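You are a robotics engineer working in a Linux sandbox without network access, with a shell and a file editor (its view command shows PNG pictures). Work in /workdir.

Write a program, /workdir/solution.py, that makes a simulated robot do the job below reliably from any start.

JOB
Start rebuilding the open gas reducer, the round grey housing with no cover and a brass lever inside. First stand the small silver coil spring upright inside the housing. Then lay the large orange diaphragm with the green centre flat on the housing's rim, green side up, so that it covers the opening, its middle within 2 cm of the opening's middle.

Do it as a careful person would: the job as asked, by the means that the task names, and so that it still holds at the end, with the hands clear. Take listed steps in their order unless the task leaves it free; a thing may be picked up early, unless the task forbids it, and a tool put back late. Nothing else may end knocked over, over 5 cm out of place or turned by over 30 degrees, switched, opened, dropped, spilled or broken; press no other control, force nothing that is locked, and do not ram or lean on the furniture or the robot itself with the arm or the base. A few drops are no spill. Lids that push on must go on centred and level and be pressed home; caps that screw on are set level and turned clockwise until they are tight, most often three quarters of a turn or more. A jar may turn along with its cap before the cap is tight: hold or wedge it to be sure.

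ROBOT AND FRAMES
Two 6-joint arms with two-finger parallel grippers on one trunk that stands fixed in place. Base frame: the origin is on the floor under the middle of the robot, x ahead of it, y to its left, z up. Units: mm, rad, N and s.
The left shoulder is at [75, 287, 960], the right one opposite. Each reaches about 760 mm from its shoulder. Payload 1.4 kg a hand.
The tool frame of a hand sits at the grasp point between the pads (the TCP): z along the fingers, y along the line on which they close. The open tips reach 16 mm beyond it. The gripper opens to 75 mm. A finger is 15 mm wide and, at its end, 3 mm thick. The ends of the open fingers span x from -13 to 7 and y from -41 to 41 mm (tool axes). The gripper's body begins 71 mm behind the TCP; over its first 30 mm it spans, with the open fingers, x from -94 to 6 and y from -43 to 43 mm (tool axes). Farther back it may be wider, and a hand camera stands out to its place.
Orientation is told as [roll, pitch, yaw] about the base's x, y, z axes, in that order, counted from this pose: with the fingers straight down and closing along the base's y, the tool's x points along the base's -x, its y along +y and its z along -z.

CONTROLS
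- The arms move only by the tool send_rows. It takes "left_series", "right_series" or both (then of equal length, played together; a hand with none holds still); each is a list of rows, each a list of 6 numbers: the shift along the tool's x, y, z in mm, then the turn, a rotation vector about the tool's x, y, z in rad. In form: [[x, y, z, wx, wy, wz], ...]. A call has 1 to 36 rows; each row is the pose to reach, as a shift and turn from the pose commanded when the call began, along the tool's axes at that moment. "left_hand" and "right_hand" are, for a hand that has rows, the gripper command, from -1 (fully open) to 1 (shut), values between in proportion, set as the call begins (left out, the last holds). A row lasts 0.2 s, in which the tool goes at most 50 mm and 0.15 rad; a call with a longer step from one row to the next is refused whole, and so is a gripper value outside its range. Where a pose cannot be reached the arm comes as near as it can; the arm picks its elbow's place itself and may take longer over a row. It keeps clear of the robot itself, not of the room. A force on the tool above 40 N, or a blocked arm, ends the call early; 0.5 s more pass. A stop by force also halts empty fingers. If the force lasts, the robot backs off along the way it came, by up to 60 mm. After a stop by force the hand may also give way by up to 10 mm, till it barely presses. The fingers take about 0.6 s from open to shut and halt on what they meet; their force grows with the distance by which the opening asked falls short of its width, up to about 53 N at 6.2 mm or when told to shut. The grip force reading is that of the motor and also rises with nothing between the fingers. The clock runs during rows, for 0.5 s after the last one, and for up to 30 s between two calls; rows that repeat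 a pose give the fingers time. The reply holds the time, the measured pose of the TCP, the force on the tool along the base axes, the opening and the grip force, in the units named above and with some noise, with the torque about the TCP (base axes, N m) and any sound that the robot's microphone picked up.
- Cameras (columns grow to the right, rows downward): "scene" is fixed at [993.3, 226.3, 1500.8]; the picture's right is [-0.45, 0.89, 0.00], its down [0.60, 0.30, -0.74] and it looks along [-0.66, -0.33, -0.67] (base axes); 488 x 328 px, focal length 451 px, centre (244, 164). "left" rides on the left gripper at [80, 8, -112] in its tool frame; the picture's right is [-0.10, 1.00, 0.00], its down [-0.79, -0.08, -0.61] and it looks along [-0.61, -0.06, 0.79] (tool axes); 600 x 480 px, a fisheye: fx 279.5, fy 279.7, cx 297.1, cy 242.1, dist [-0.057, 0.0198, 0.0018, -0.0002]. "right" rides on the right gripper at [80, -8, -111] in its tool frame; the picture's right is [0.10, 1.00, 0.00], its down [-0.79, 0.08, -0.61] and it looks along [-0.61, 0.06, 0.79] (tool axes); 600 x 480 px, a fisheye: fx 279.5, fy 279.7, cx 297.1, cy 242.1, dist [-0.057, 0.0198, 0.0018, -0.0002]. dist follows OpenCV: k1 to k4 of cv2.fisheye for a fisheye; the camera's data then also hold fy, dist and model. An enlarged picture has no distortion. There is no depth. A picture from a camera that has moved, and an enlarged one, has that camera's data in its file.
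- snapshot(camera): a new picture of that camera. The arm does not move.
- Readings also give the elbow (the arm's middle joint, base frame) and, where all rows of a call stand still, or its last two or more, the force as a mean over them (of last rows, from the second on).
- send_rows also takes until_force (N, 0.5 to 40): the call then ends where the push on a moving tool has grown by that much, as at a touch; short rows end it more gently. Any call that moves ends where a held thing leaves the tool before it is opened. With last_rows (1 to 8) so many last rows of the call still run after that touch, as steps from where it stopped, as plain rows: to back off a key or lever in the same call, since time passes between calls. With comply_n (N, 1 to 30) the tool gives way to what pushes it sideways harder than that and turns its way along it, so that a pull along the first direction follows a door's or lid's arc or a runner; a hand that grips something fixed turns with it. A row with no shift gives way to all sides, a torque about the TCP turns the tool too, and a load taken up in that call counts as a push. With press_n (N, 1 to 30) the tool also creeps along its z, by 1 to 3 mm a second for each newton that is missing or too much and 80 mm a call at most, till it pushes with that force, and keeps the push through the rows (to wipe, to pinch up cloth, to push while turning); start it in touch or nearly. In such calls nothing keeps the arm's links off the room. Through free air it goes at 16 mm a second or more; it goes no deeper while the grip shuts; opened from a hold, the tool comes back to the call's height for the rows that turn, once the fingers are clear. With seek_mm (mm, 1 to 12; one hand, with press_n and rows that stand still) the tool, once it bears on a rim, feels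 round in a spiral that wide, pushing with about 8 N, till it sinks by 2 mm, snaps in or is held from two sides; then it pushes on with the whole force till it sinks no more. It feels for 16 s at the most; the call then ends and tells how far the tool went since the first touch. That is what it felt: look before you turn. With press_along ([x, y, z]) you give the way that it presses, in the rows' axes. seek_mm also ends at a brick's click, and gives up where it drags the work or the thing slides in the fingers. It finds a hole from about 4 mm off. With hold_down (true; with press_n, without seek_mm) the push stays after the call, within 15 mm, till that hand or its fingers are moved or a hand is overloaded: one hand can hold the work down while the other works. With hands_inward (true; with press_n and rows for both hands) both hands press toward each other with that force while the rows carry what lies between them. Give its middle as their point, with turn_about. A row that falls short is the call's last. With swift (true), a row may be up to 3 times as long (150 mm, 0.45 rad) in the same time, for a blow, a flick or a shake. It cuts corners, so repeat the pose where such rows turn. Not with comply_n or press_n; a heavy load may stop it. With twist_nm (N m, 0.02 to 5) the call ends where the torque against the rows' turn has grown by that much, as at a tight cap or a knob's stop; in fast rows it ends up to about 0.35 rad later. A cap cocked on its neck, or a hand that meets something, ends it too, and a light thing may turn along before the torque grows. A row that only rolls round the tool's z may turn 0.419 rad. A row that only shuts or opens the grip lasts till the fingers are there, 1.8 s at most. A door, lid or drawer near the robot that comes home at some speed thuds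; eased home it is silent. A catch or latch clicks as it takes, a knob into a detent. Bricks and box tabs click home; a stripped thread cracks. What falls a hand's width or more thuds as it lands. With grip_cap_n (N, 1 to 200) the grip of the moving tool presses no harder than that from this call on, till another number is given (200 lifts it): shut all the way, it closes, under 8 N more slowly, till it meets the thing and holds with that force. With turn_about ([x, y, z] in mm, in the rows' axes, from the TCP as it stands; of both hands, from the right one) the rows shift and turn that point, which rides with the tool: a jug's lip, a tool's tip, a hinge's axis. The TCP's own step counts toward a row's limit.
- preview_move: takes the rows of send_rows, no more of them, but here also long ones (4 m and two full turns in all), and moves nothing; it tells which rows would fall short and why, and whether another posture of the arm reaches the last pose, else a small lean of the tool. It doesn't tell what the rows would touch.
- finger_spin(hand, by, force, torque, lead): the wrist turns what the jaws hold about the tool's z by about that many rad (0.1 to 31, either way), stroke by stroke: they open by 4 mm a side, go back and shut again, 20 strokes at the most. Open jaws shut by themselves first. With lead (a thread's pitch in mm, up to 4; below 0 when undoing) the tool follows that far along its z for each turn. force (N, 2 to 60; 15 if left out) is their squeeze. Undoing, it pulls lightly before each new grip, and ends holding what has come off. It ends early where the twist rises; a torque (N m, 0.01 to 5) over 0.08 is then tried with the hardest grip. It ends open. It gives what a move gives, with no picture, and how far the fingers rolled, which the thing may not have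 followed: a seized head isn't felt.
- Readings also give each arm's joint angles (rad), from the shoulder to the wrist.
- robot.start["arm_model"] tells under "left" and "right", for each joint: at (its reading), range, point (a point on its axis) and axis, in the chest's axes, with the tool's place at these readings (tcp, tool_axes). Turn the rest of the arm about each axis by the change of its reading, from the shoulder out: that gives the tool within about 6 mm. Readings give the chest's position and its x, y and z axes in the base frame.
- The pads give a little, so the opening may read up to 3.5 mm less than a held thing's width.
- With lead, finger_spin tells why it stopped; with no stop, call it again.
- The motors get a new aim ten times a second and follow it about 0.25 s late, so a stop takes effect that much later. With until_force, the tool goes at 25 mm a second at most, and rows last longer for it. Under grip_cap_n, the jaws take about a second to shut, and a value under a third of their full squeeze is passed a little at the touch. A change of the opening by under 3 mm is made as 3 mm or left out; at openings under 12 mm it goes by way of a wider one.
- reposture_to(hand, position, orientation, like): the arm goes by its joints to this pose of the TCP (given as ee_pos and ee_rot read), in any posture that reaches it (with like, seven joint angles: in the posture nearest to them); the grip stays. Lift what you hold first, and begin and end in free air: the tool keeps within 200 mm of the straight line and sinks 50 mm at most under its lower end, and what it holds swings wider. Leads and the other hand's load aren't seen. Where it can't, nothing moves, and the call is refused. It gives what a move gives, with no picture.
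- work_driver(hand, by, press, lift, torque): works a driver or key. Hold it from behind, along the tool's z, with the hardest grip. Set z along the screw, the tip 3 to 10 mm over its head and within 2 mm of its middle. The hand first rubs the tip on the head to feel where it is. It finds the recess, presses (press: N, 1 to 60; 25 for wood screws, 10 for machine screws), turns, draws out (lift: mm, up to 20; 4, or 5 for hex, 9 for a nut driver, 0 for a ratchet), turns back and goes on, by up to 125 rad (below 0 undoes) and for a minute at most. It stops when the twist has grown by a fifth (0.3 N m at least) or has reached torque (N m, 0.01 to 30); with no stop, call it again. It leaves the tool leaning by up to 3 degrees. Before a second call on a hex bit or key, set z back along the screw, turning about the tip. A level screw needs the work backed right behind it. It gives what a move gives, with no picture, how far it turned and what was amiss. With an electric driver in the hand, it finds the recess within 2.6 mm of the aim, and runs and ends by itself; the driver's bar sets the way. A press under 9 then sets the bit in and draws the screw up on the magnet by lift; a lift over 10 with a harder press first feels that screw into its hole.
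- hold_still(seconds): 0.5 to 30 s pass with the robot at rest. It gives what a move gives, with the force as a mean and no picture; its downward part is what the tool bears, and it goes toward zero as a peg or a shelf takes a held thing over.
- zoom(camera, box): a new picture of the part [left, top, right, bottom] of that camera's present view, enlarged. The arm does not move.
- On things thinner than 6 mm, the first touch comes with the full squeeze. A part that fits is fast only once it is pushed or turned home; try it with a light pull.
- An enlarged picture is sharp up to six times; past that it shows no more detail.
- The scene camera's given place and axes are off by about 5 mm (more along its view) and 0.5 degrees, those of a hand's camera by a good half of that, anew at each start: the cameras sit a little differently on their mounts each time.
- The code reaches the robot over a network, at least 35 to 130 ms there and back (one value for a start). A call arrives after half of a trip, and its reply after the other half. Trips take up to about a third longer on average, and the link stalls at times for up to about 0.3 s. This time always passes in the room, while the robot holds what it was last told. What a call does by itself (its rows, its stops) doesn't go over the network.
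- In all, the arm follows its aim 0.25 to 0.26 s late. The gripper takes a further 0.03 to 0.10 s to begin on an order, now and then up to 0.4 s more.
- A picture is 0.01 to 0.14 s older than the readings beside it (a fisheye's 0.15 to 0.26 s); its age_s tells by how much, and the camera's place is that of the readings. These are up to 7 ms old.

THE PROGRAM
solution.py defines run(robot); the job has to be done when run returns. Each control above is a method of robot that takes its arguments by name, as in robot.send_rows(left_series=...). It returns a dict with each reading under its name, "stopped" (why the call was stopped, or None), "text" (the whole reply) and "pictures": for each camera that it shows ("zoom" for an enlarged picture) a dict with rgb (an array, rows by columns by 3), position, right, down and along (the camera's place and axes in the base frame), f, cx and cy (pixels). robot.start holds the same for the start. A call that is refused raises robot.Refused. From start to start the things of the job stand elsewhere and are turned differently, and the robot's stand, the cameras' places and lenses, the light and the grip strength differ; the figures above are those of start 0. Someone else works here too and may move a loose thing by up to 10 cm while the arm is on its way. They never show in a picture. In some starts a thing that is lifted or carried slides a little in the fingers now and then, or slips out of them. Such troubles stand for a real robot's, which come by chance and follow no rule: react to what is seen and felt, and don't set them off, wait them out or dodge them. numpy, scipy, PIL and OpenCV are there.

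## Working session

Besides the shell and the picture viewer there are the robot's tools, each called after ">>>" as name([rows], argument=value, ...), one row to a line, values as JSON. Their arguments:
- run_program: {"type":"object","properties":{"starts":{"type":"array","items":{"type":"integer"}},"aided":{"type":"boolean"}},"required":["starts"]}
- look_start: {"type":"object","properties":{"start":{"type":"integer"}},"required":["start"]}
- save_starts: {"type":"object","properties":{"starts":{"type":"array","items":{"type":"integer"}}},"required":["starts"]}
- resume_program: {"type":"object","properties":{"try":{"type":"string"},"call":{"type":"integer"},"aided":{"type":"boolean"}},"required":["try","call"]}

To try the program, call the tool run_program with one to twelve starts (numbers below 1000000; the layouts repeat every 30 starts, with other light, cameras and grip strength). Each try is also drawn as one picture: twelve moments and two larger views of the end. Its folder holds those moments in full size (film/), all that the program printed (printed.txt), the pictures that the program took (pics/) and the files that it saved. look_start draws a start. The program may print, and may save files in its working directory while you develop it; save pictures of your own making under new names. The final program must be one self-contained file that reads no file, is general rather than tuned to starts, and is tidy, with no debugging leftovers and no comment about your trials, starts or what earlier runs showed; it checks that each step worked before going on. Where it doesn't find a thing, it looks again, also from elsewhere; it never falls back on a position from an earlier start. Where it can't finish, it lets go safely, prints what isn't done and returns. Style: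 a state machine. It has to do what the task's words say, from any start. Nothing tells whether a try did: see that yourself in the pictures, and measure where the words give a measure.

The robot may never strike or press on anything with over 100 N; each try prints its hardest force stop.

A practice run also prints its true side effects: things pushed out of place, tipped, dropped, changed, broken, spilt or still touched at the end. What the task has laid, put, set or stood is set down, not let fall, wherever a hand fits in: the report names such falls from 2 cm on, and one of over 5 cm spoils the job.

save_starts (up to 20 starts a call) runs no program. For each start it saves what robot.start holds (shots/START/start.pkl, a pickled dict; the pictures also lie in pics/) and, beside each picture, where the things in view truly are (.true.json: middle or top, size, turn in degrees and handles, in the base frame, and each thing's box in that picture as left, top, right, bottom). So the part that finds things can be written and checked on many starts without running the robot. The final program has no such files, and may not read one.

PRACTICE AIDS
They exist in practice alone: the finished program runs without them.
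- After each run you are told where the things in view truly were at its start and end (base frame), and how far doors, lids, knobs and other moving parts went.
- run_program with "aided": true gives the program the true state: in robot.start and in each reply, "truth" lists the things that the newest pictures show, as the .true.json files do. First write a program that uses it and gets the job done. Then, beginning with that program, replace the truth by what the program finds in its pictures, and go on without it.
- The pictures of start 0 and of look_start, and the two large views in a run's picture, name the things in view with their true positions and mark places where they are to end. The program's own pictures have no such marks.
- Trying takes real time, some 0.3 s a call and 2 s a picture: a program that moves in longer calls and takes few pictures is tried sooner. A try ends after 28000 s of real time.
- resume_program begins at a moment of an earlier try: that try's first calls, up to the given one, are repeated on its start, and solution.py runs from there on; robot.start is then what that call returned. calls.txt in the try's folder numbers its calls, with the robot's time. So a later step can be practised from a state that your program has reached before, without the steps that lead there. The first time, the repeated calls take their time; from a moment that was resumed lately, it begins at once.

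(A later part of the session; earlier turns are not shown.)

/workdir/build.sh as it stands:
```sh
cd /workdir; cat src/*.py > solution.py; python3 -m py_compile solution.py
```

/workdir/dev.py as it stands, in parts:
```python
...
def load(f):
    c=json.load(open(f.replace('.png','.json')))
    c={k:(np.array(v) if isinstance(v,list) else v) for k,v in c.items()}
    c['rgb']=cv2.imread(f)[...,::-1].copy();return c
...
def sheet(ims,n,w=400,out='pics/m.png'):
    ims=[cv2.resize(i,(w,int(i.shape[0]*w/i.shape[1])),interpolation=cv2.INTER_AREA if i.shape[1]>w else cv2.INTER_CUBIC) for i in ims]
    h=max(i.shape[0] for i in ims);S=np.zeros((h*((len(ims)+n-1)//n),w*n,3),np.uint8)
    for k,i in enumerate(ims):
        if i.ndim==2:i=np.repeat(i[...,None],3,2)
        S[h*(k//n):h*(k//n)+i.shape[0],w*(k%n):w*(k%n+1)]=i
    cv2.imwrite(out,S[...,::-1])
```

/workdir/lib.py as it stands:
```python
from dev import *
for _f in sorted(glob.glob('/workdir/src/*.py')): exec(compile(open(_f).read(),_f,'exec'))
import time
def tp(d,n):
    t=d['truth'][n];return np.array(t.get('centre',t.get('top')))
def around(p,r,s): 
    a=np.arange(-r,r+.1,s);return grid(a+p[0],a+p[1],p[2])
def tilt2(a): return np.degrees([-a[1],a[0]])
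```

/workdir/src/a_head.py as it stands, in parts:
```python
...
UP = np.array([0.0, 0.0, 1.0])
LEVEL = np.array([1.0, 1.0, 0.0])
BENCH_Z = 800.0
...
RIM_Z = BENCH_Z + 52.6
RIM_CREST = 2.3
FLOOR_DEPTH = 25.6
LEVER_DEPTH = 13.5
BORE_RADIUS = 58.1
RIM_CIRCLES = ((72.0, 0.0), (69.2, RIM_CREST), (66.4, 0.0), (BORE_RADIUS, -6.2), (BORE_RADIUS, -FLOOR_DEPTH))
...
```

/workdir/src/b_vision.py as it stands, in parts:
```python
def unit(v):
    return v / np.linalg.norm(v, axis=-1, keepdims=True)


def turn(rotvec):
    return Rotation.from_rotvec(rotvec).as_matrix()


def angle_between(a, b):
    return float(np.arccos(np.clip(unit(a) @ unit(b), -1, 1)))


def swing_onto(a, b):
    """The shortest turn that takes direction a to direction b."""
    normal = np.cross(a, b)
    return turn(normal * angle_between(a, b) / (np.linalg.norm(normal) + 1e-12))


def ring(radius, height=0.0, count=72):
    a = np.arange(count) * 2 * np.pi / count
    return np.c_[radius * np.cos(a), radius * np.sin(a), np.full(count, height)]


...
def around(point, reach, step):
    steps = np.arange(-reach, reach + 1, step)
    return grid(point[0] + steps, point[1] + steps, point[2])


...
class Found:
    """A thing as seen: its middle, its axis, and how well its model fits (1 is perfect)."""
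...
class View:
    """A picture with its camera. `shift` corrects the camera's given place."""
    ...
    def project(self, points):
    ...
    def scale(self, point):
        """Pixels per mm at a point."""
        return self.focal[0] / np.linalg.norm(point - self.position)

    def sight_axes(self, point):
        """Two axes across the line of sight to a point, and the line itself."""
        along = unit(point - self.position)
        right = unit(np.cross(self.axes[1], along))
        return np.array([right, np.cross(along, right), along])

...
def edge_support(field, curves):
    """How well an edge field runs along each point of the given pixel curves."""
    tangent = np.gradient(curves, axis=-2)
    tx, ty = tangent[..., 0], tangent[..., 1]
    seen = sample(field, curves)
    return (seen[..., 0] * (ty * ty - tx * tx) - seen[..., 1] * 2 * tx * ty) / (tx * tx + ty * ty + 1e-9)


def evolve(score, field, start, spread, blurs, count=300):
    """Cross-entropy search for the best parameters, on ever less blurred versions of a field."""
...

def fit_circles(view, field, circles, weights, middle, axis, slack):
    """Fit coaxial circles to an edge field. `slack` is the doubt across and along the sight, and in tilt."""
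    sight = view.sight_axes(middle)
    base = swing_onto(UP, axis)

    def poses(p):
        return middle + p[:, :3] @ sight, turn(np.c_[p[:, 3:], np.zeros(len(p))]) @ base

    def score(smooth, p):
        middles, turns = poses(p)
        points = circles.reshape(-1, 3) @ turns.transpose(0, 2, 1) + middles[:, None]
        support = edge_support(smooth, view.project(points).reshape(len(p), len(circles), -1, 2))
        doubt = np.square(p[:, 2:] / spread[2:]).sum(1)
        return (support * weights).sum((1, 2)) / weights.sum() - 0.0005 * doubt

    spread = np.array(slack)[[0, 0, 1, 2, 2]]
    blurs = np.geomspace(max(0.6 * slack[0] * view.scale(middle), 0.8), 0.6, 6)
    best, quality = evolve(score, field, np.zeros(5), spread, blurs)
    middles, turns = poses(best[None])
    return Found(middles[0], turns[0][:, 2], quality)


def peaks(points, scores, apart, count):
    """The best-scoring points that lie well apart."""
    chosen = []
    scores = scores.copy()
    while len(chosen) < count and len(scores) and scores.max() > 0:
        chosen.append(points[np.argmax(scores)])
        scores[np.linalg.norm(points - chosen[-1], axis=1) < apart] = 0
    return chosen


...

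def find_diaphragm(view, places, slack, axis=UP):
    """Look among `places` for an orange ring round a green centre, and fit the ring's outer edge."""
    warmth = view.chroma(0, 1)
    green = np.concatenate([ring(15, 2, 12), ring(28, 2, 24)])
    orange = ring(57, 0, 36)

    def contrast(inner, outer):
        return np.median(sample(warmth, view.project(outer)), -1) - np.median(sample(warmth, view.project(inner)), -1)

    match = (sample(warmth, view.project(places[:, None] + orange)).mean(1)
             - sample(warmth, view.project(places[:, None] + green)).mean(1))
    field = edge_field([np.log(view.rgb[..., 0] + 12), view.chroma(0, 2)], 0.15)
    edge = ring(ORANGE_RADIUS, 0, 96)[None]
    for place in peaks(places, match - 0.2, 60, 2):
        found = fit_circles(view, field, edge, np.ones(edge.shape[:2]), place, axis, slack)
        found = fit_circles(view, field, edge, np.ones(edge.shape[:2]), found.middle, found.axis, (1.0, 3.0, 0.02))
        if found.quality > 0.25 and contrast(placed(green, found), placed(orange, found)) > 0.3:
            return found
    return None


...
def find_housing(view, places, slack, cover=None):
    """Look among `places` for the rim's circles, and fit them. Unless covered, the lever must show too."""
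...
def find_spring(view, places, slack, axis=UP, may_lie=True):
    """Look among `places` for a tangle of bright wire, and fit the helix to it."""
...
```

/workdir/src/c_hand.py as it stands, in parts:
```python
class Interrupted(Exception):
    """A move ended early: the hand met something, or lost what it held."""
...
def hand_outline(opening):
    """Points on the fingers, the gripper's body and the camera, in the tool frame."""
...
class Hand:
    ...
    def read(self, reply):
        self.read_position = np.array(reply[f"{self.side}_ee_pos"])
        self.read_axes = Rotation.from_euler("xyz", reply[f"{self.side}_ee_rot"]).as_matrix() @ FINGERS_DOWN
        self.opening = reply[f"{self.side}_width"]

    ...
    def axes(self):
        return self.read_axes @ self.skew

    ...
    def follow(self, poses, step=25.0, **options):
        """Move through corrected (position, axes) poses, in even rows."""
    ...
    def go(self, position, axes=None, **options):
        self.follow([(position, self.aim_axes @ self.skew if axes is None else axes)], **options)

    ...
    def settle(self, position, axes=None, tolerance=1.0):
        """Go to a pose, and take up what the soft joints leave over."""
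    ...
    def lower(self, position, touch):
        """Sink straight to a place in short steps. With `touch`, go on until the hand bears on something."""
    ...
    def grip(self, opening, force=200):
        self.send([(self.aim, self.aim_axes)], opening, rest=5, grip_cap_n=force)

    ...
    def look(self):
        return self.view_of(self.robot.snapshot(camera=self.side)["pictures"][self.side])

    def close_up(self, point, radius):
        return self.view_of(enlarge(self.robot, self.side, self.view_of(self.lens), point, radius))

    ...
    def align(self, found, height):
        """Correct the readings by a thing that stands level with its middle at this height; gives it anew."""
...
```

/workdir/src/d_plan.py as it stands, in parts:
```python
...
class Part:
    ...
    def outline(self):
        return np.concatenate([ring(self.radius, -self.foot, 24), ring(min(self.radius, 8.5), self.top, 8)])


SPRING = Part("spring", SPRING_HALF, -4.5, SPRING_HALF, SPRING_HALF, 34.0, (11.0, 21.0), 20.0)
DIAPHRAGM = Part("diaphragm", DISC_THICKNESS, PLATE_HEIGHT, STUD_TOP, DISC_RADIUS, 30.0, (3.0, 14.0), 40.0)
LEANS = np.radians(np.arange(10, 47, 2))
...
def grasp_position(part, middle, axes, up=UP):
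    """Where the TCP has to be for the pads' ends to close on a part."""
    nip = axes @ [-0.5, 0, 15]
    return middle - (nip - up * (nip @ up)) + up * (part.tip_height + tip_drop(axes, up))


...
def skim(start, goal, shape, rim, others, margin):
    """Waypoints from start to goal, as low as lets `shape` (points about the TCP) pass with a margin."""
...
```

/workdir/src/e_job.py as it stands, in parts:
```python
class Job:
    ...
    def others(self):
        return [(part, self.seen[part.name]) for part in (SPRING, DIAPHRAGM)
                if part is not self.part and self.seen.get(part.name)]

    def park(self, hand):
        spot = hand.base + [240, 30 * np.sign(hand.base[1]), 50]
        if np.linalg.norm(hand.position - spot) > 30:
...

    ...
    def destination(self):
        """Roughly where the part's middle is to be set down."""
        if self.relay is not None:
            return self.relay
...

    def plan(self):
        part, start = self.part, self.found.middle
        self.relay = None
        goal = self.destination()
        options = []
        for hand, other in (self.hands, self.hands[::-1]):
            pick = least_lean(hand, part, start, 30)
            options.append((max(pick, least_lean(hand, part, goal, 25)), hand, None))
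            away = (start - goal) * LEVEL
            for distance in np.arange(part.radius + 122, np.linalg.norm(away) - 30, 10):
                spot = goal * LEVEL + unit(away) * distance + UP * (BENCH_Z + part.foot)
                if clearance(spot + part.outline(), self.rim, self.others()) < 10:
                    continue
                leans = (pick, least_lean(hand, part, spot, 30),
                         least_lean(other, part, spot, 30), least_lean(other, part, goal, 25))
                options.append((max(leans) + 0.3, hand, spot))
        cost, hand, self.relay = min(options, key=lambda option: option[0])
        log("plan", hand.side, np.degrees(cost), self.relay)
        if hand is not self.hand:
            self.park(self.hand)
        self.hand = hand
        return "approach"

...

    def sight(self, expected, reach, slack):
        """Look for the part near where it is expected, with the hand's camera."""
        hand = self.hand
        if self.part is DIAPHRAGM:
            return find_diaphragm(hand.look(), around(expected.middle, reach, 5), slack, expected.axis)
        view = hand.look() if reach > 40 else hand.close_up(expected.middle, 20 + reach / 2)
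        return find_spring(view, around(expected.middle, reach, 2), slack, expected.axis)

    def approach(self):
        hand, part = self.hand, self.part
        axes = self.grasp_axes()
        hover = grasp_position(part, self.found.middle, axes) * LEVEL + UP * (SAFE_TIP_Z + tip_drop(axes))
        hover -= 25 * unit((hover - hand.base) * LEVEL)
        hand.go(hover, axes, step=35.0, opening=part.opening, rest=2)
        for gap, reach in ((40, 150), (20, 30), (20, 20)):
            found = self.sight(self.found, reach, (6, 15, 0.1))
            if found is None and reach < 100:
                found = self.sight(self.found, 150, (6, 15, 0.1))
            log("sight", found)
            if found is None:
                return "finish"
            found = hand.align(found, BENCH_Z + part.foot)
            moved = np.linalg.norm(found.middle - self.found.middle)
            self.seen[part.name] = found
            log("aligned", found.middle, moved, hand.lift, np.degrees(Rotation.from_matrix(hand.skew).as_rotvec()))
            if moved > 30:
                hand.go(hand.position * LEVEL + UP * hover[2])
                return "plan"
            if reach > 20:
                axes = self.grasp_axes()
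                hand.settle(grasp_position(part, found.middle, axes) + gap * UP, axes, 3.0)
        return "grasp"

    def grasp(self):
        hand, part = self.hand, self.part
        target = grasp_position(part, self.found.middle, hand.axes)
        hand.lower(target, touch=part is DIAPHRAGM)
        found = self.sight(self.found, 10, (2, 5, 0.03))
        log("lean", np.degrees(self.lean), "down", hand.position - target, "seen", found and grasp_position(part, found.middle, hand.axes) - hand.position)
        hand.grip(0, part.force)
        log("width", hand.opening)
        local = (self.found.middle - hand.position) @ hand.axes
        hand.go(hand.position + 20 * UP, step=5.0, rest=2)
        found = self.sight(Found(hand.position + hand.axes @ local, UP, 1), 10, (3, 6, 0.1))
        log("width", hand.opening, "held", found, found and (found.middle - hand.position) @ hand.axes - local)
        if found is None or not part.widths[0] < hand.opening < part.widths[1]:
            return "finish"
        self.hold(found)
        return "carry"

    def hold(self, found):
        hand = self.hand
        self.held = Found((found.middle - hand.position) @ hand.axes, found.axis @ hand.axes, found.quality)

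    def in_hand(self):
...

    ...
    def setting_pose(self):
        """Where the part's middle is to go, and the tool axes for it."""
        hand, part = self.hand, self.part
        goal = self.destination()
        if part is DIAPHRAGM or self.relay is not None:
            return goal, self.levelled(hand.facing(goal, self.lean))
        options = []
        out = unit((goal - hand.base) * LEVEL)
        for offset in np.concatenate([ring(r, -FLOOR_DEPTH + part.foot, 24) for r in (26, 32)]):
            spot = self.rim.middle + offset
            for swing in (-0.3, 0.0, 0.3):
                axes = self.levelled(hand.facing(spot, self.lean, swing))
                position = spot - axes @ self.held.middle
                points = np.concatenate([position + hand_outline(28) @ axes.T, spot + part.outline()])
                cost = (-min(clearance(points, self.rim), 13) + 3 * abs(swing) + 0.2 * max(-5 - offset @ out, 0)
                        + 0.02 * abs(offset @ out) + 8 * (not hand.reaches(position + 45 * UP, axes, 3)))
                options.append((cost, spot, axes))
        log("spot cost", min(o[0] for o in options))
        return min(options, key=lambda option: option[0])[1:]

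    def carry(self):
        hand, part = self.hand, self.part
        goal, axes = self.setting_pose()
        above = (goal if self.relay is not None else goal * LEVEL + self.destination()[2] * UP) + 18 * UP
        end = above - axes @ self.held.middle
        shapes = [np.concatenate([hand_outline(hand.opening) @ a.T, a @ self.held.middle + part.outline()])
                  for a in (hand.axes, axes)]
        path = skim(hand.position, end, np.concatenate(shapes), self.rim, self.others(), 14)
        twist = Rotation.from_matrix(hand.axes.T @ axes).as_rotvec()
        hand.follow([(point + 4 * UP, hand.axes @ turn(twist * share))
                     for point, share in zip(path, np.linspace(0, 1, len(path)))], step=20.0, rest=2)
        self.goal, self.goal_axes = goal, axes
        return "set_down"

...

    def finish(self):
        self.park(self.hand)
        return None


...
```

View /workdir/pics/m.png

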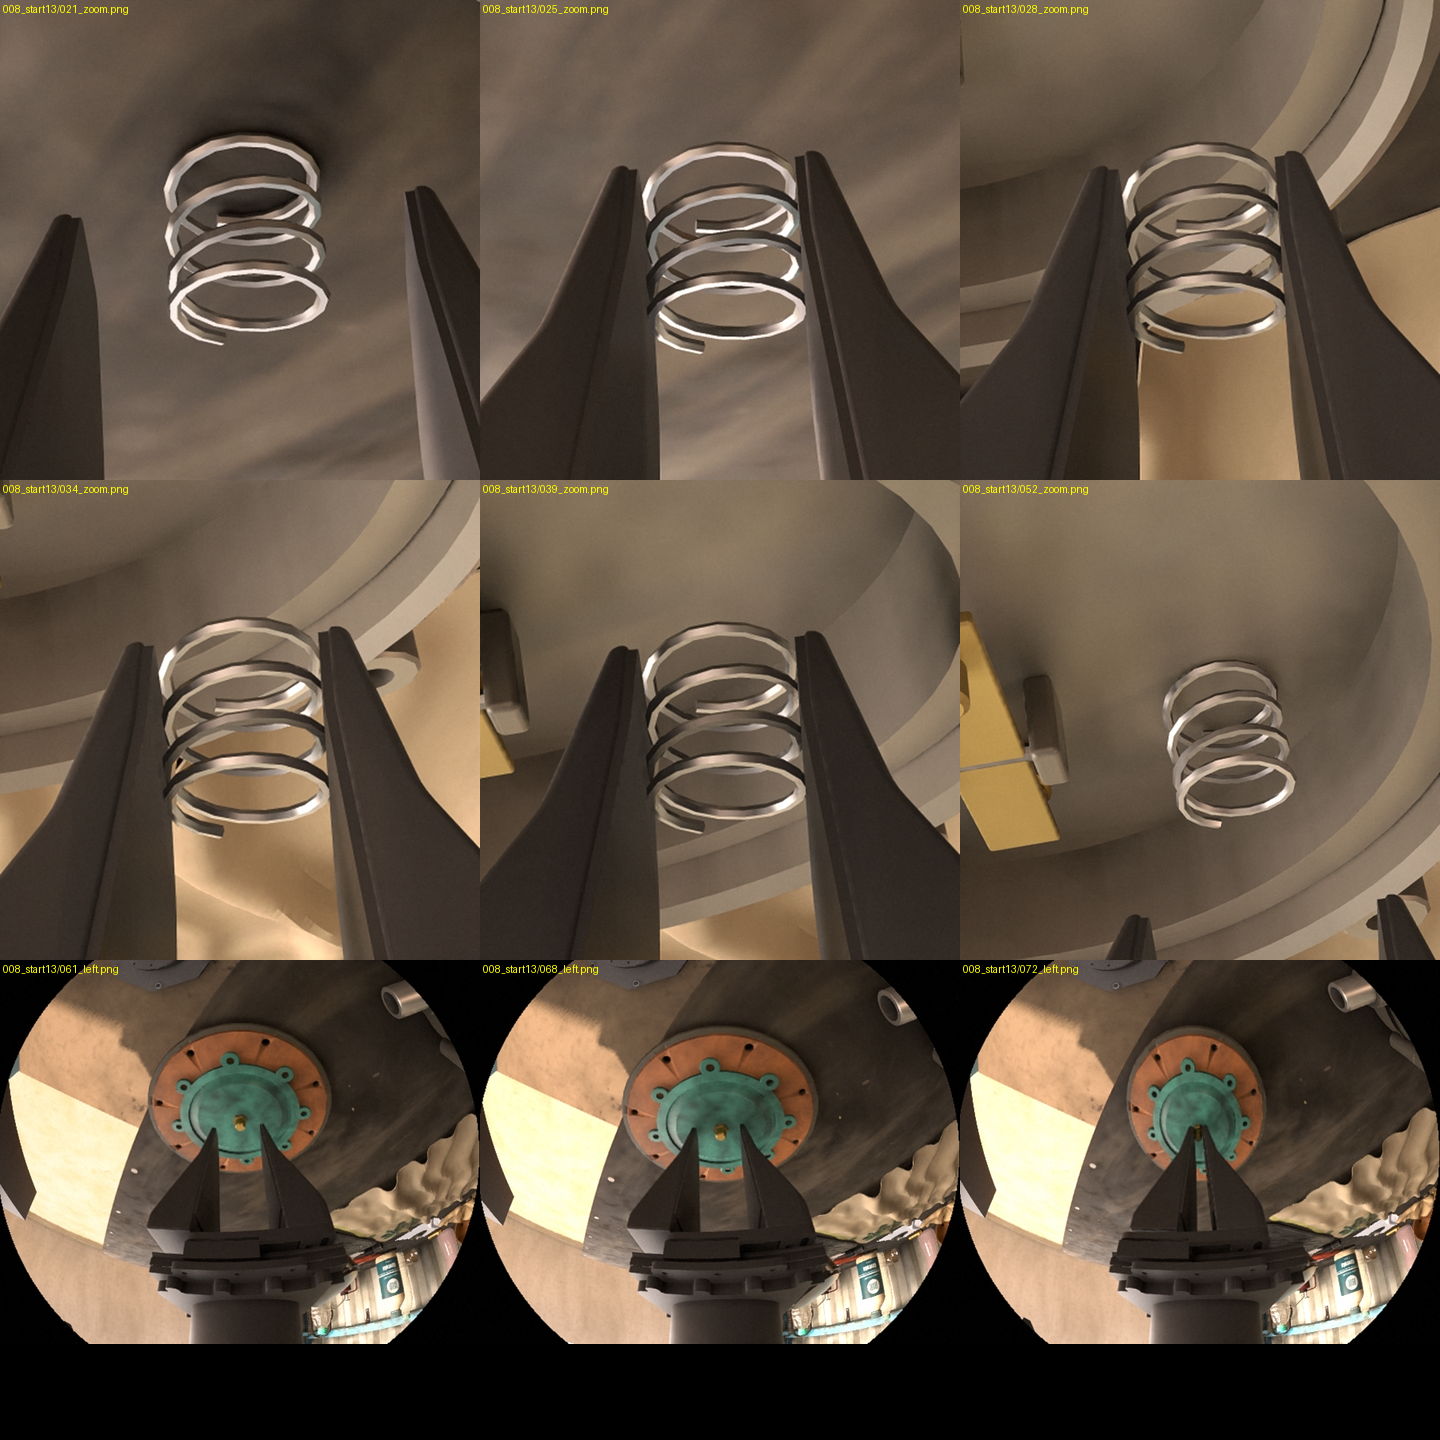

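```bash
cd /workdir; python3 - <<'E'
from lib import *
ims=[]
for n in ('068','072'):
    c=load(f'runs/008_start13/pics/{n}_left.png'); print(c['position'],c['along'],c.get('age_s'))
    ims.append(c['rgb'][60:320,160:440])
sheet(ims,2,700)
E
```

```text
[329.1   0.5 918.7] [ 0.44 -0.65 -0.62] 0.233
[331.4   2.3 940.5] [ 0.44 -0.65 -0.63] 0.206
```

View /workdir/pics/m.png

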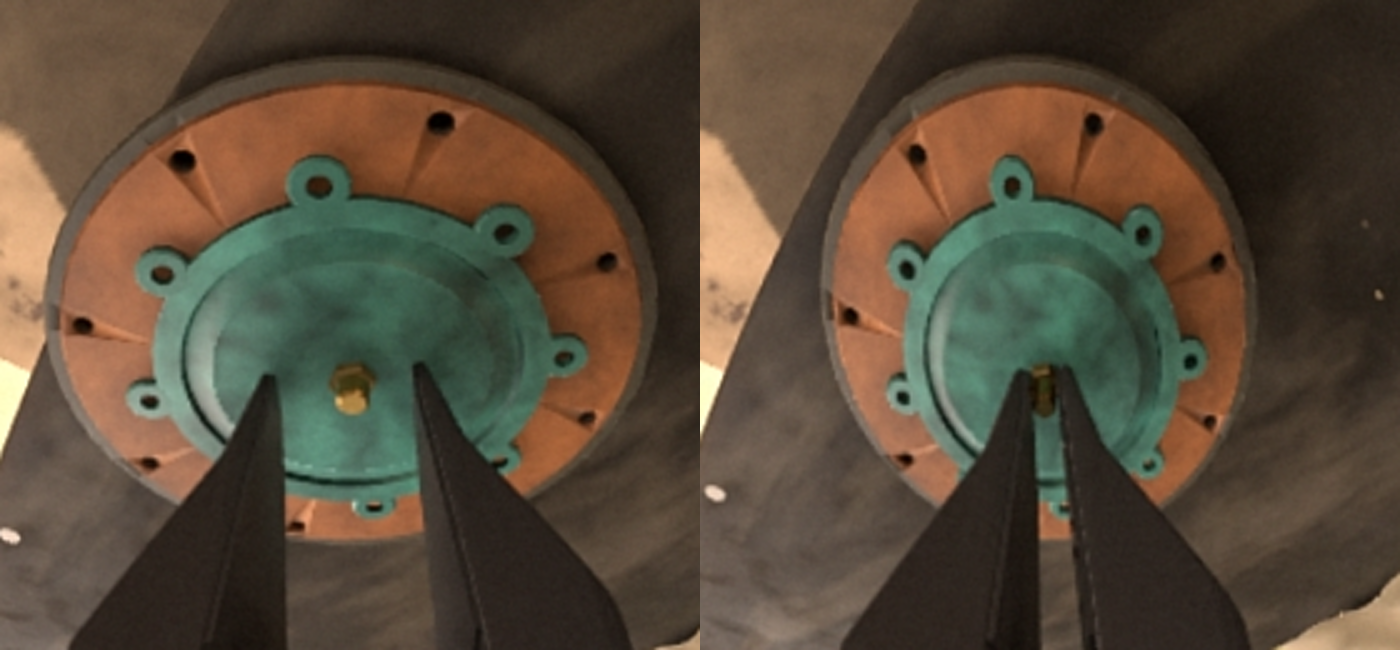

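```bash
cd /workdir; cat > solution.py <<'E'
import numpy as np
def run(robot):
    Z=[[0]*6]
    import scipy.spatial.transform as T
    for cap in (3,6,10,15,25):
        r=robot.send_rows(left_series=Z*6,left_hand=1,grip_cap_n=cap)
        print(cap,r['left_width'],r['left_gripper_force'],r['left_ee_pos'],r['time'])
        up=np.array([0,0,1.])@(T.Rotation.from_euler('xyz',r['left_ee_rot']).as_matrix()@np.diag([-1,1,-1.]))
        r=robot.send_rows(left_series=[list(up*k*6)+[0,0,0] for k in (1,2,3,4,4,4)])
        print('   ',r['left_width'],r['left_gripper_force'],r['left_ee_pos'],r['stopped'])
        robot.snapshot(camera='left')
        r=robot.send_rows(left_series=[list(-up*k*6)+[0,0,0] for k in (1,2,3,4,4,4)])
        r=robot.send_rows(left_series=Z*4,left_hand=0.3)
    print(r['text']); print(r.keys())
E
```

```text
(no output)
```

>>> resume_program(try="008_start13", call=55)

```text
start 13: the program ran to its end; ended at 122 s after 25 calls; force stops 0; side effects: big diaphragm is still touched; picture: runs/009_start13/film.png
truly, at the start (base frame, mm): idle spring middle [375.0, -183.0, 808.0], turned -84.0 degrees; reducer two top [434.0, 149.0, 830.0], turned 160.0 degrees; orange diaphragm middle [392.0, -78.0, 808.0], turned 76.0 degrees; open reducer rim top [434.0, 149.0, 854.0], turned -165.0 degrees; reducer valve lever middle [445.0, 145.0, 840.0], turned to -0.0 degrees (shut 0.0, open 14.0); flat gas reducer middle [417.0, 148.0, 827.0], turned 160.0 degrees; thread tape spool middle [645.0, -290.0, 813.0], turned -80.0 degrees
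truly, at the end (base frame, mm): idle spring middle [467.0, 172.0, 838.0], turned -43.0 degrees; reducer two top [434.0, 149.0, 830.0], turned 160.0 degrees; orange diaphragm middle [389.0, -75.0, 808.0], turned 78.0 degrees; open reducer rim top [434.0, 149.0, 854.0], turned -165.0 degrees; flat gas reducer middle [417.0, 148.0, 827.0], turned 160.0 degrees; reducer valve lever middle [445.0, 145.0, 840.0], turned to -0.0 degrees (shut 0.0, open 14.0); thread tape spool middle [645.0, -290.0, 813.0], turned -80.0 degrees; floral cloth middle [768.0, 28.0, 804.0], its own corners [[584.0, 234.0, 801.0], [599.0, -180.0, 801.0], [943.0, -180.0, 801.0], [927.0, 244.0, 801.0]], 84% lying open; teal solenoid coil middle [645.0, -402.0, 825.0], turned -125.0 degrees; black knurled idle screw middle [707.0, -331.0, 912.0], turned 168.0 degrees
truly, parts that move: reducer valve lever turns from 0 (shut) to 14 (open) degrees: -0 at the start, -0 to -0 on the way, -0 at the end
3 7.3 6.7 [388.6, -85.1, 830.5] 82.7
    7.5 7.2 [386.9, -82.8, 846.9] None
6 6.1 32.3 [389.1, -86.6, 830.7] 91.1
    6.8 10.4 [387.0, -84.5, 848.2] None
10 8.2 8.3 [387.4, -84.2, 830.6] 99.6
    7.9 6.4 [386.0, -82.8, 845.6] None
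15 7.6 10.7 [387.5, -85.6, 830.9] 107.8
    7.3 8.8 [387.6, -84.5, 847.6] None
25 6.5 25.7 [387.2, -85.3, 830.6] 116.0
    6.3 25.1 [385.9, -84.6, 846.4] None
time: 121.5
left_ee_pos: [384.9, -88.1, 830.6]
left_ee_rot: [-0.079, -0.237, -0.841]
left_force: [1.5, -2.8, 1.3]
left_mean force: [2.06, -2.83, 2.06]
left_wrist_torque: [0.05, 0.13, 0.01]
left_width: 26.2
left_gripper_force: 0.1
left_joint angles: [0.848, 0.997, 0.0, 0.932, 0.976, 1.492, 0.005]
left_elbow: [220.1, 119.0, 1102.9]
right_ee_pos: [298.2, -332.4, 1009.8]
right_ee_rot: [-0.005, -0.092, -0.128]
right_force: [0.2, -0.1, 0.1]
right_mean force: [0.47, 0.02, 0.12]
right_wrist_torque: [-0.05, 0.03, -0.04]
right_width: 75.0
right_gripper_force: 0.0
right_joint angles: [-0.131, -0.031, 0.0, 1.726, 1.354, 1.574, -0.003]
right_elbow: [72.0, -302.1, 1223.9]
left joints allow a turn about the tool's z of: [2.094, -2.094]
chest position: [0.1, -0.0, 960.1]
chest axes: [[1.0, 0.0, 0.0], [0.0, 1.0, 0.0], [0.0, 0.0, 1.0]]
dict_keys(['stopped', 'text', 'time', 'left_ee_pos', 'left_ee_rot', 'left_force', 'left_mean force', 'left_wrist_torque', 'left_width', 'left_gripper_force', 'left_joint angles', 'left_elbow', 'right_ee_pos', 'right_ee_rot', 'right_force', 'right_mean force', 'right_wrist_torque', 'right_width', 'right_gripper_force', 'right_joint angles', 'right_elbow', "left joints allow a turn about the tool's z of", 'chest position', 'chest axes', 'pictures'])
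```

```bash
cd /workdir; ls runs/009_start13/pics | grep png | tail -6; python3 - <<'E'
from lib import *
fs=sorted(glob.glob('runs/009_start13/pics/*_left.png'))[-5:]
sheet([load(f)['rgb'][60:320,160:440] for f in fs],5,300)
E
```

```text
069_left.png
073_left.png
079_left.png
085_left.png
092_left.png
098_left.png
```

View /workdir/pics/m.png

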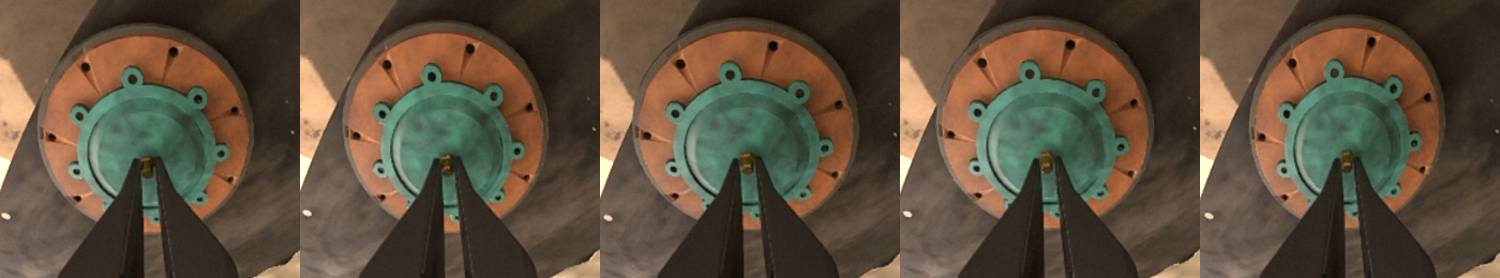

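```bash
cd /workdir; python3 - <<'E'
import re
p='src/b_vision.py'; s=open(p).read()
old=s[s.index('def fit_circles'):s.index('def peaks')]
new='''def fit_circles(view, field, circles, weights, middle, axis, slack, pinch=np.zeros(3)):
    """Fit coaxial circles to an edge field.

    `slack` is the doubt across the sight, along it, and in tilt. A grip may squash the circles along `pinch`.
    """
    sight = view.sight_axes(middle)
    base = swing_onto(UP, axis)

    def poses(p):
        return middle + p[:, :3] @ sight, turn(np.c_[p[:, 3:5], np.zeros(len(p))]) @ base

    def score(smooth, p):
        middles, turns = poses(p)
        points = circles.reshape(-1, 3) @ turns.transpose(0, 2, 1)
        points = middles[:, None] + points - (p[:, 5:] * (points @ pinch))[..., None] * pinch
        support = edge_support(smooth, view.project(points).reshape(len(p), len(circles), -1, 2))
        doubt = np.square(p[:, 2:5] / spread[2:5]).sum(1)
        return (support * weights).sum((1, 2)) / weights.sum() - 0.0005 * doubt

    spread = np.array([*slack, 0.08])[[0, 0, 1, 2, 2, 3]]
    blurs = np.geomspace(max(0.6 * slack[0] * view.scale(middle), 0.8), 0.6, 6)
    best, quality = evolve(score, field, [0, 0, 0, 0, 0, 0.15], spread, blurs)
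    middles, turns = poses(best[None])
    return Found(middles[0], turns[0][:, 2], quality)


'''
s=s.replace(old,new)
s=s.replace('def find_diaphragm(view, places, slack, axis=UP):','def find_diaphragm(view, places, slack, axis=UP, pinch=np.zeros(3)):')
s=s.replace('''place, axis, slack)
        found = fit_circles(view, field, edge, np.ones(edge.shape[:2]), found.middle, found.axis, (1.0, 3.0, 0.02))''','''place, axis, slack, pinch)
        found = fit_circles(view, field, edge, np.ones(edge.shape[:2]), found.middle, found.axis, (2.0, 3.0, 0.02), pinch)''')
open(p,'w').write(s)
E
python3 - <<'E'
from lib import *
fs=['runs/008_start13/pics/068_left.png','runs/008_start13/pics/072_left.png']+sorted(glob.glob('runs/009_start13/pics/*_left.png'))[-5:]
M=np.array([[-0.10,1,0],[-0.79,-0.08,-0.61],[-0.61,-0.06,0.79]])
ref=None
for f in fs:
    v=View(load(f)); R=v.axes.T@M; tcp=v.position-R@[80,8,-112]
    if ref is None:
        r=find_diaphragm(v,around(tcp-[0,0,20],20,5),(4,10,0.1)); ref=((r.middle-tcp)@R,r.axis@R); print(ref,r.quality); continue
    for sl in ((3,3,0.1),(4,2,0.15)):
        t=time.time(); r=find_diaphragm(v,(tcp+R@ref[0])[None],sl,R@ref[1],unit(R[:,1]))
        print(r and ((r.middle-tcp)@R-ref[0],r.axis@R-ref[1],round(r.quality,2)),round(time.time()-t,2))
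E
```

```text
(array([ 2.09,  2.54, 20.56]), array([-0.19, -0.01, -0.98])) 0.40569285273060113
(array([-0.49, -1.96,  1.89]), array([ 0.02,  0.01, -0.  ]), 0.39) 0.21
(array([-0.48, -1.96,  1.88]), array([ 0.02,  0.01, -0.  ]), 0.39) 0.21
(array([-0.17, -1.85,  0.43]), array([ 0.03,  0.01, -0.  ]), 0.39) 0.21
(array([-0.17, -1.86,  0.42]), array([ 0.03,  0.01, -0.  ]), 0.39) 0.21
(array([ 0.36, -1.98,  3.18]), array([ 0.06,  0.01, -0.01]), 0.39) 0.21
(array([ 0.63, -1.9 ,  2.  ]), array([ 0.05,  0.01, -0.01]), 0.39) 0.2
(array([ 0.88, -2.18,  6.26]), array([ 0.08,  0.01, -0.01]), 0.41) 0.21
(array([ 0.91, -2.18,  6.18]), array([ 0.08,  0.01, -0.01]), 0.41) 0.22
(array([ 1.54, -2.48,  6.52]), array([ 0.07,  0.01, -0.01]), 0.41) 0.21
(array([ 1.55, -2.48,  6.46]), array([ 0.07,  0.01, -0.01]), 0.41) 0.2
(array([1.69, 1.2 , 7.46]), array([ 0.07,  0.15, -0.  ]), 0.4) 0.2
(array([1.84, 1.23, 7.08]), array([ 0.07,  0.15, -0.  ]), 0.4) 0.2
```

```bash
cd /workdir; python3 - <<'E'
p='src/a_head.py'; s=open(p).read()
s=s.replace("FLOOR_DEPTH = 25.6\n","FLOOR_DEPTH = 25.6\nSEAT_DEPTH = 22.8\n")
open(p,'w').write(s)
p='src/e_job.py'; s=open(p).read()
old=s[s.index('    def sight('):s.index('    def approach')]
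s=s.replace(old,old+'''    def holds(self):
        return self.part.widths[0] < self.hand.opening < self.part.widths[1]

    def check_hold(self):
        """Make sure that the part is still held, and note it if it has shifted in the fingers."""
        hand, expected = self.hand, self.in_hand()
        if not self.holds():
            raise Interrupted(f"the {self.part.name} is not in the fingers")
        if self.part is DIAPHRAGM:
            found = find_diaphragm(hand.look(), expected.middle[None], (4, 3, 0.15), expected.axis, hand.axes[:, 1])
        else:
            found = find_spring(hand.close_up(expected.middle, 25), around(expected.middle, 4, 2), (3, 3, 0.1),
                                expected.axis, may_lie=False)
        log("held", found and ((found.middle - expected.middle) @ hand.axes, round(np.degrees(angle_between(found.axis, expected.axis))), round(found.quality, 2)))

''')
old=s[s.index('    def grasp(self)'):s.index('    def hold(')]
s=s.replace(old,'''    def grasp(self):
        hand, part = self.hand, self.part
        target = grasp_position(part, self.found.middle, hand.axes)
        hand.lower(target, touch=part is DIAPHRAGM)
        found = self.sight(self.found, 10, (2, 5, 0.03))
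        log("lean", np.degrees(self.lean), "down", hand.position - target, "seen", found and grasp_position(part, found.middle, hand.axes) - hand.position)
        self.hold(self.found)
        self.held.middle[1] = 0
        hand.grip(0, part.force)
        hand.go(hand.position + 16 * UP, step=5.0, rest=2)
        self.check_hold()
        return "carry"

''')
old=s[s.index('    def carry(self)'):s.index('    def finish(')]
s=s.replace(old,'''    def glide(self, middle, axes):
        """Carry the part to a place, as low as is safe."""
        hand = self.hand
        shapes = [np.concatenate([hand_outline(hand.opening) @ a.T, a @ self.held.middle + self.part.outline()])
                  for a in (hand.axes, axes)]
        path = skim(hand.position, middle - axes @ self.held.middle, np.concatenate(shapes), self.rim, self.others(), 14)
        twist = Rotation.from_matrix(hand.axes.T @ axes).as_rotvec()
        hand.follow([(point + 4 * UP, hand.axes @ turn(twist * share))
                     for point, share in zip(path, np.linspace(0, 1, len(path)))], step=15.0, rest=2)
        self.check_hold()

    def sight_rim(self, reach):
        hand = self.hand
        cover = self.in_hand() if self.part is DIAPHRAGM else None
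        rim = find_housing(hand.look(), around(self.rim.middle, reach, 3), (4, 10, 0.04), cover)
        log("rim", rim)
        if rim is None:
            raise Interrupted("the housing is not where it was")
        rim.lever = self.rim.lever if rim.lever is None else rim.lever
        self.rim = hand.align(rim, RIM_Z)
        log("aligned", self.rim.middle, hand.lift, np.degrees(Rotation.from_matrix(hand.skew).as_rotvec()))

    def carry(self):
        hand, part = self.hand, self.part
        self.goal, axes = self.setting_pose()
        above = self.goal * LEVEL + (self.destination()[2] + 16) * UP
        if self.relay is None:
            aside = 85 * unit((self.in_hand().middle - above) * LEVEL) if part is DIAPHRAGM else 0
            self.glide(above + aside, axes)
            self.sight_rim(45)
            self.goal, axes = self.setting_pose()
            above = self.goal * LEVEL + above[2] * UP
        else:
            self.glide(above, axes)
        hand.settle(above - axes @ self.held.middle, axes, 2.0)
        return "set_down"

    def set_down(self):
        hand, part = self.hand, self.part
        if self.relay is None and part is SPRING:
            offset = self.goal - self.rim.middle
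            self.sight_rim(12)
            self.goal = self.rim.middle + offset
        self.check_hold()
        target = self.goal - hand.axes @ self.held.middle
        hand.lower(target, touch=True)
        log("down", hand.position - target, hand.opening)
        hand.grip(hand.opening + 12)
        hand.go(hand.position + 45 * UP, step=8.0, rest=2)
        found = self.sight(Found(self.goal, UP, 1), 20, (3, 6, 0.1))
        log("placed", found, found and found.middle - self.goal)
        if found is None:
            return "finish"
        self.seen[part.name] = found
        if self.relay is not None:
            self.seen[part.name] = hand.align(found, BENCH_Z + part.foot)
            return "plan"
        if part is DIAPHRAGM:
            return "finish"
        hand.go(hand.position + 20 * UP - 40 * unit((hand.position - hand.base) * LEVEL))
        self.part = DIAPHRAGM
        return "plan"

''')
s=s.replace("ring(r, -FLOOR_DEPTH + part.foot, 24)","ring(r, -SEAT_DEPTH + part.foot, 24)")
s=s.replace('''        self.park(self.hand)
        return None''','''        log("end", self.hand.look() and self.hand.opening)
        if not self.holds():
            self.park(self.hand)
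        return None''')
open(p,'w').write(s)
p='src/d_plan.py'; s=open(p).read()
s=s.replace("(3.0, 14.0), 40.0","(3.0, 14.0), 25.0")
open(p,'w').write(s)
E
cat > src/f_debug.py <<'E'


np.set_printoptions(precision=2, suppress=True, linewidth=200)


def log(*args):
    with open("log.txt", "a") as f:
        print(*[round(float(a), 2) if isinstance(a, (float, np.floating)) else a for a in args], file=f)


Found.__repr__ = lambda s: f"<{s.middle} ax{s.axis} q{s.quality:.2f}>"
_run = run


class _Spy:
    def __init__(self, robot):
        self._robot, self._n = robot, 0

    def __getattr__(self, name):
        f = getattr(self._robot, name)
        if name not in ("send_rows", "zoom", "snapshot"):
            return f

        def call(**k):
            self._n += 1
            r = f(**k)
            if name == "send_rows":
                s = "left" if "left_series" in k else "right"
                odd = [l for l in r["text"].split("\n") if l and not l.startswith(("time", "left_", "right_", "chest", "left joints", "right joints"))]
                log(f"   .{self._n} t{r['time']}", s[0], len(k[s + "_series"]), r[s + "_ee_pos"], "w", r[s + "_width"], "f", r[s + "_force"], r["stopped"] or "", *odd)
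            return r
        return call


def run(robot):
    _run(_Spy(robot))
E
sh build.sh
```

```text
(no output)
```

>>> run_program(starts=[13,0,1,2,3,4])

```text
start 13: the program ran to its end; ended at 110 s after 80 calls; force stops 0; side effects: none; picture: runs/010_start13/film.png
truly, at the start (base frame, mm): idle spring middle [375.0, -183.0, 808.0], turned -84.0 degrees; reducer two top [434.0, 149.0, 830.0], turned 160.0 degrees; orange diaphragm middle [392.0, -78.0, 808.0], turned 76.0 degrees; open reducer rim top [434.0, 149.0, 854.0], turned -165.0 degrees; reducer valve lever middle [445.0, 145.0, 840.0], turned to -0.0 degrees (shut 0.0, open 14.0); flat gas reducer middle [417.0, 148.0, 827.0], turned 160.0 degrees; thread tape spool middle [645.0, -290.0, 813.0], turned -80.0 degrees
truly, at the end (base frame, mm): idle spring middle [432.0, 115.0, 838.0], turned -52.0 degrees; reducer two top [434.0, 149.0, 830.0], turned 160.0 degrees; orange diaphragm middle [433.0, 151.0, 863.0], turned 104.0 degrees; open reducer rim top [434.0, 149.0, 854.0], turned -165.0 degrees; reducer valve lever middle [445.0, 145.0, 840.0], turned to -0.0 degrees (shut 0.0, open 14.0); flat gas reducer middle [417.0, 148.0, 827.0], turned 160.0 degrees; thread tape spool middle [645.0, -290.0, 813.0], turned -80.0 degrees; teal solenoid coil middle [645.0, -402.0, 825.0], turned -125.0 degrees; black knurled idle screw middle [707.0, -331.0, 912.0], turned 168.0 degrees; cotton waste wad middle [672.0, 358.0, 820.0]; hex key middle [625.0, -531.0, 807.0], turned -88.0 degrees
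truly, parts that move: reducer valve lever turns from 0 (shut) to 14 (open) degrees: -0 at the start, -0 to -0 on the way, -0 at the end

start 0: the program ran to its end; ended at 114 s after 80 calls; force stops 0; side effects: none; picture: runs/010_start0/film.png
truly, at the start (base frame, mm): idle spring middle [479.0, -53.0, 808.0], turned -96.0 degrees; reducer two top [494.0, 130.0, 830.0], turned 89.0 degrees; orange diaphragm middle [523.0, -190.0, 808.0], turned -47.0 degrees; open reducer rim top [494.0, 130.0, 854.0], turned 124.0 degrees; reducer valve lever middle [494.0, 118.0, 840.0], turned to -0.0 degrees (shut 0.0, open 14.0); flat gas reducer middle [488.0, 146.0, 827.0], turned 89.0 degrees
truly, at the end (base frame, mm): idle spring middle [531.0, 128.0, 838.0], turned -57.0 degrees; reducer two top [494.0, 130.0, 830.0], turned 89.0 degrees; orange diaphragm middle [501.0, 172.0, 863.0], turned -7.0 degrees; open reducer rim top [494.0, 130.0, 854.0], turned 124.0 degrees; reducer valve lever middle [494.0, 118.0, 840.0], turned to -0.0 degrees (shut 0.0, open 14.0); flat gas reducer middle [488.0, 146.0, 827.0], turned 89.0 degrees; hex key middle [675.0, -481.0, 807.0], turned -88.0 degrees; teal solenoid coil middle [695.0, -352.0, 825.0], turned -125.0 degrees; thread tape spool middle [695.0, -240.0, 813.0], turned -80.0 degrees
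truly, parts that move: reducer valve lever turns from 0 (shut) to 14 (open) degrees: -0 at the start, -0 to -0 on the way, -0 at the end

start 1: the program ran to its end; ended at 143 s after 112 calls; force stops 0; side effects: big diaphragm doesn't lie flat; picture: runs/010_start1/film.png
truly, at the start (base frame, mm): idle spring middle [428.0, -165.0, 808.0], turned -172.0 degrees; reducer two top [467.0, 130.0, 830.0], turned -101.0 degrees; orange diaphragm middle [532.0, -175.0, 808.0], turned -92.0 degrees; open reducer rim top [467.0, 130.0, 854.0], turned -66.0 degrees; reducer valve lever middle [469.0, 142.0, 840.0], turned to -0.0 degrees (shut 0.0, open 14.0); flat gas reducer middle [470.0, 113.0, 827.0], turned -101.0 degrees
truly, at the end (base frame, mm): idle spring middle [494.0, 122.0, 838.0], turned -140.0 degrees; reducer two top [467.0, 130.0, 830.0], turned -101.0 degrees; orange diaphragm middle [461.0, 121.0, 865.0], turned -56.0 degrees; open reducer rim top [467.0, 130.0, 854.0], turned -66.0 degrees; reducer valve lever middle [469.0, 142.0, 840.0], turned to -0.0 degrees (shut 0.0, open 14.0); flat gas reducer middle [470.0, 113.0, 827.0], turned -101.0 degrees; teal solenoid coil middle [695.0, -352.0, 825.0], turned -125.0 degrees
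truly, parts that move: reducer valve lever turns from 0 (shut) to 14 (open) degrees: -0 at the start, -0 to -0 on the way, -0 at the end

start 2: the program ran to its end; ended at 128 s after 97 calls; force stops 0; side effects: orange diaphragm was let fall 3 cm into its place; picture: runs/010_start2/film.png
truly, at the start (base frame, mm): idle spring middle [429.0, -171.0, 808.0], turned -8.0 degrees; reducer two top [506.0, 214.0, 830.0], turned -11.0 degrees; orange diaphragm middle [522.0, -61.0, 808.0], turned 77.0 degrees; open reducer rim top [506.0, 214.0, 854.0], turned 24.0 degrees; reducer valve lever middle [494.0, 216.0, 840.0], turned to -0.0 degrees (shut 0.0, open 14.0); flat gas reducer middle [523.0, 217.0, 827.0], turned -11.0 degrees; hex key middle [675.0, -481.0, 807.0], turned -88.0 degrees
truly, at the end (base frame, mm): idle spring middle [541.0, 206.0, 838.0], turned 47.0 degrees; reducer two top [506.0, 214.0, 830.0], turned -11.0 degrees; orange diaphragm middle [522.0, 12.0, 808.0], turned 89.0 degrees; open reducer rim top [506.0, 214.0, 854.0], turned 24.0 degrees; reducer valve lever middle [494.0, 216.0, 840.0], turned to -0.0 degrees (shut 0.0, open 14.0); flat gas reducer middle [523.0, 217.0, 827.0], turned -11.0 degrees; teal solenoid coil middle [695.0, -352.0, 825.0], turned -125.0 degrees; hex key middle [675.0, -481.0, 807.0], turned -88.0 degrees
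truly, parts that move: reducer valve lever turns from 0 (shut) to 14 (open) degrees: -0 at the start, -0 to -0 on the way, -0 at the end; probe rod slides from -85 (shut) to 0 (open) mm: -0 at the start, -0 to -0 on the way, -0 at the end
Interrupted in carry: stopped in row 10 (left hand): the held thing left the tool; the commanded pose is now the measured one

start 3: the program ran to its end; ended at 144 s after 105 calls; force stops 0; side effects: none; picture: runs/010_start3/film.png
truly, at the start (base frame, mm): idle spring middle [418.0, -123.0, 808.0], turned 40.0 degrees; reducer two top [452.0, 242.0, 830.0], turned -94.0 degrees; orange diaphragm middle [529.0, -139.0, 808.0], turned 97.0 degrees; open reducer rim top [452.0, 242.0, 854.0], turned -59.0 degrees; reducer valve lever middle [453.0, 254.0, 840.0], turned to -0.0 degrees (shut 0.0, open 14.0); flat gas reducer middle [457.0, 225.0, 827.0], turned -94.0 degrees; hex key middle [675.0, -431.0, 807.0], turned -88.0 degrees
truly, at the end (base frame, mm): idle spring middle [489.0, 235.0, 838.0], turned 72.0 degrees; reducer two top [452.0, 242.0, 830.0], turned -94.0 degrees; orange diaphragm middle [466.0, 241.0, 863.0], turned 150.0 degrees; open reducer rim top [452.0, 242.0, 854.0], turned -59.0 degrees; reducer valve lever middle [453.0, 254.0, 840.0], turned to -0.0 degrees (shut 0.0, open 14.0); flat gas reducer middle [457.0, 225.0, 827.0], turned -94.0 degrees; hex key middle [675.0, -431.0, 807.0], turned -88.0 degrees; teal solenoid coil middle [695.0, -302.0, 825.0], turned -125.0 degrees
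truly, parts that move: reducer valve lever turns from 0 (shut) to 14 (open) degrees: -0 at the start, -0 to -0 on the way, -0 at the end

start 4: the program ran to its end; ended at 109 s after 83 calls; force stops 0; side effects: big diaphragm doesn't lie flat; picture: runs/010_start4/film.png
truly, at the start (base frame, mm): idle spring middle [432.0, -103.0, 808.0], turned 142.0 degrees; reducer two top [531.0, 70.0, 830.0], turned 87.0 degrees; orange diaphragm middle [530.0, -110.0, 808.0], turned -90.0 degrees; open reducer rim top [531.0, 70.0, 854.0], turned 122.0 degrees; reducer valve lever middle [530.0, 58.0, 840.0], turned to -0.0 degrees (shut 0.0, open 14.0); flat gas reducer middle [525.0, 86.0, 827.0], turned 87.0 degrees
truly, at the end (base frame, mm): idle spring middle [512.0, 83.0, 838.0], turned 168.0 degrees; reducer two top [531.0, 70.0, 830.0], turned 87.0 degrees; orange diaphragm middle [523.0, 63.0, 865.0], turned -69.0 degrees; open reducer rim top [531.0, 70.0, 854.0], turned 122.0 degrees; flat gas reducer middle [525.0, 86.0, 827.0], turned 87.0 degrees; reducer valve lever middle [530.0, 58.0, 840.0], turned to -0.0 degrees (shut 0.0, open 14.0); teal solenoid coil middle [695.0, -352.0, 825.0], turned -125.0 degrees; hex key middle [675.0, -481.0, 807.0], turned -88.0 degrees
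truly, parts that move: reducer valve lever turns from 0 (shut) to 14 (open) degrees: -0 at the start, -0 to -0 on the way, -0 at the end
```

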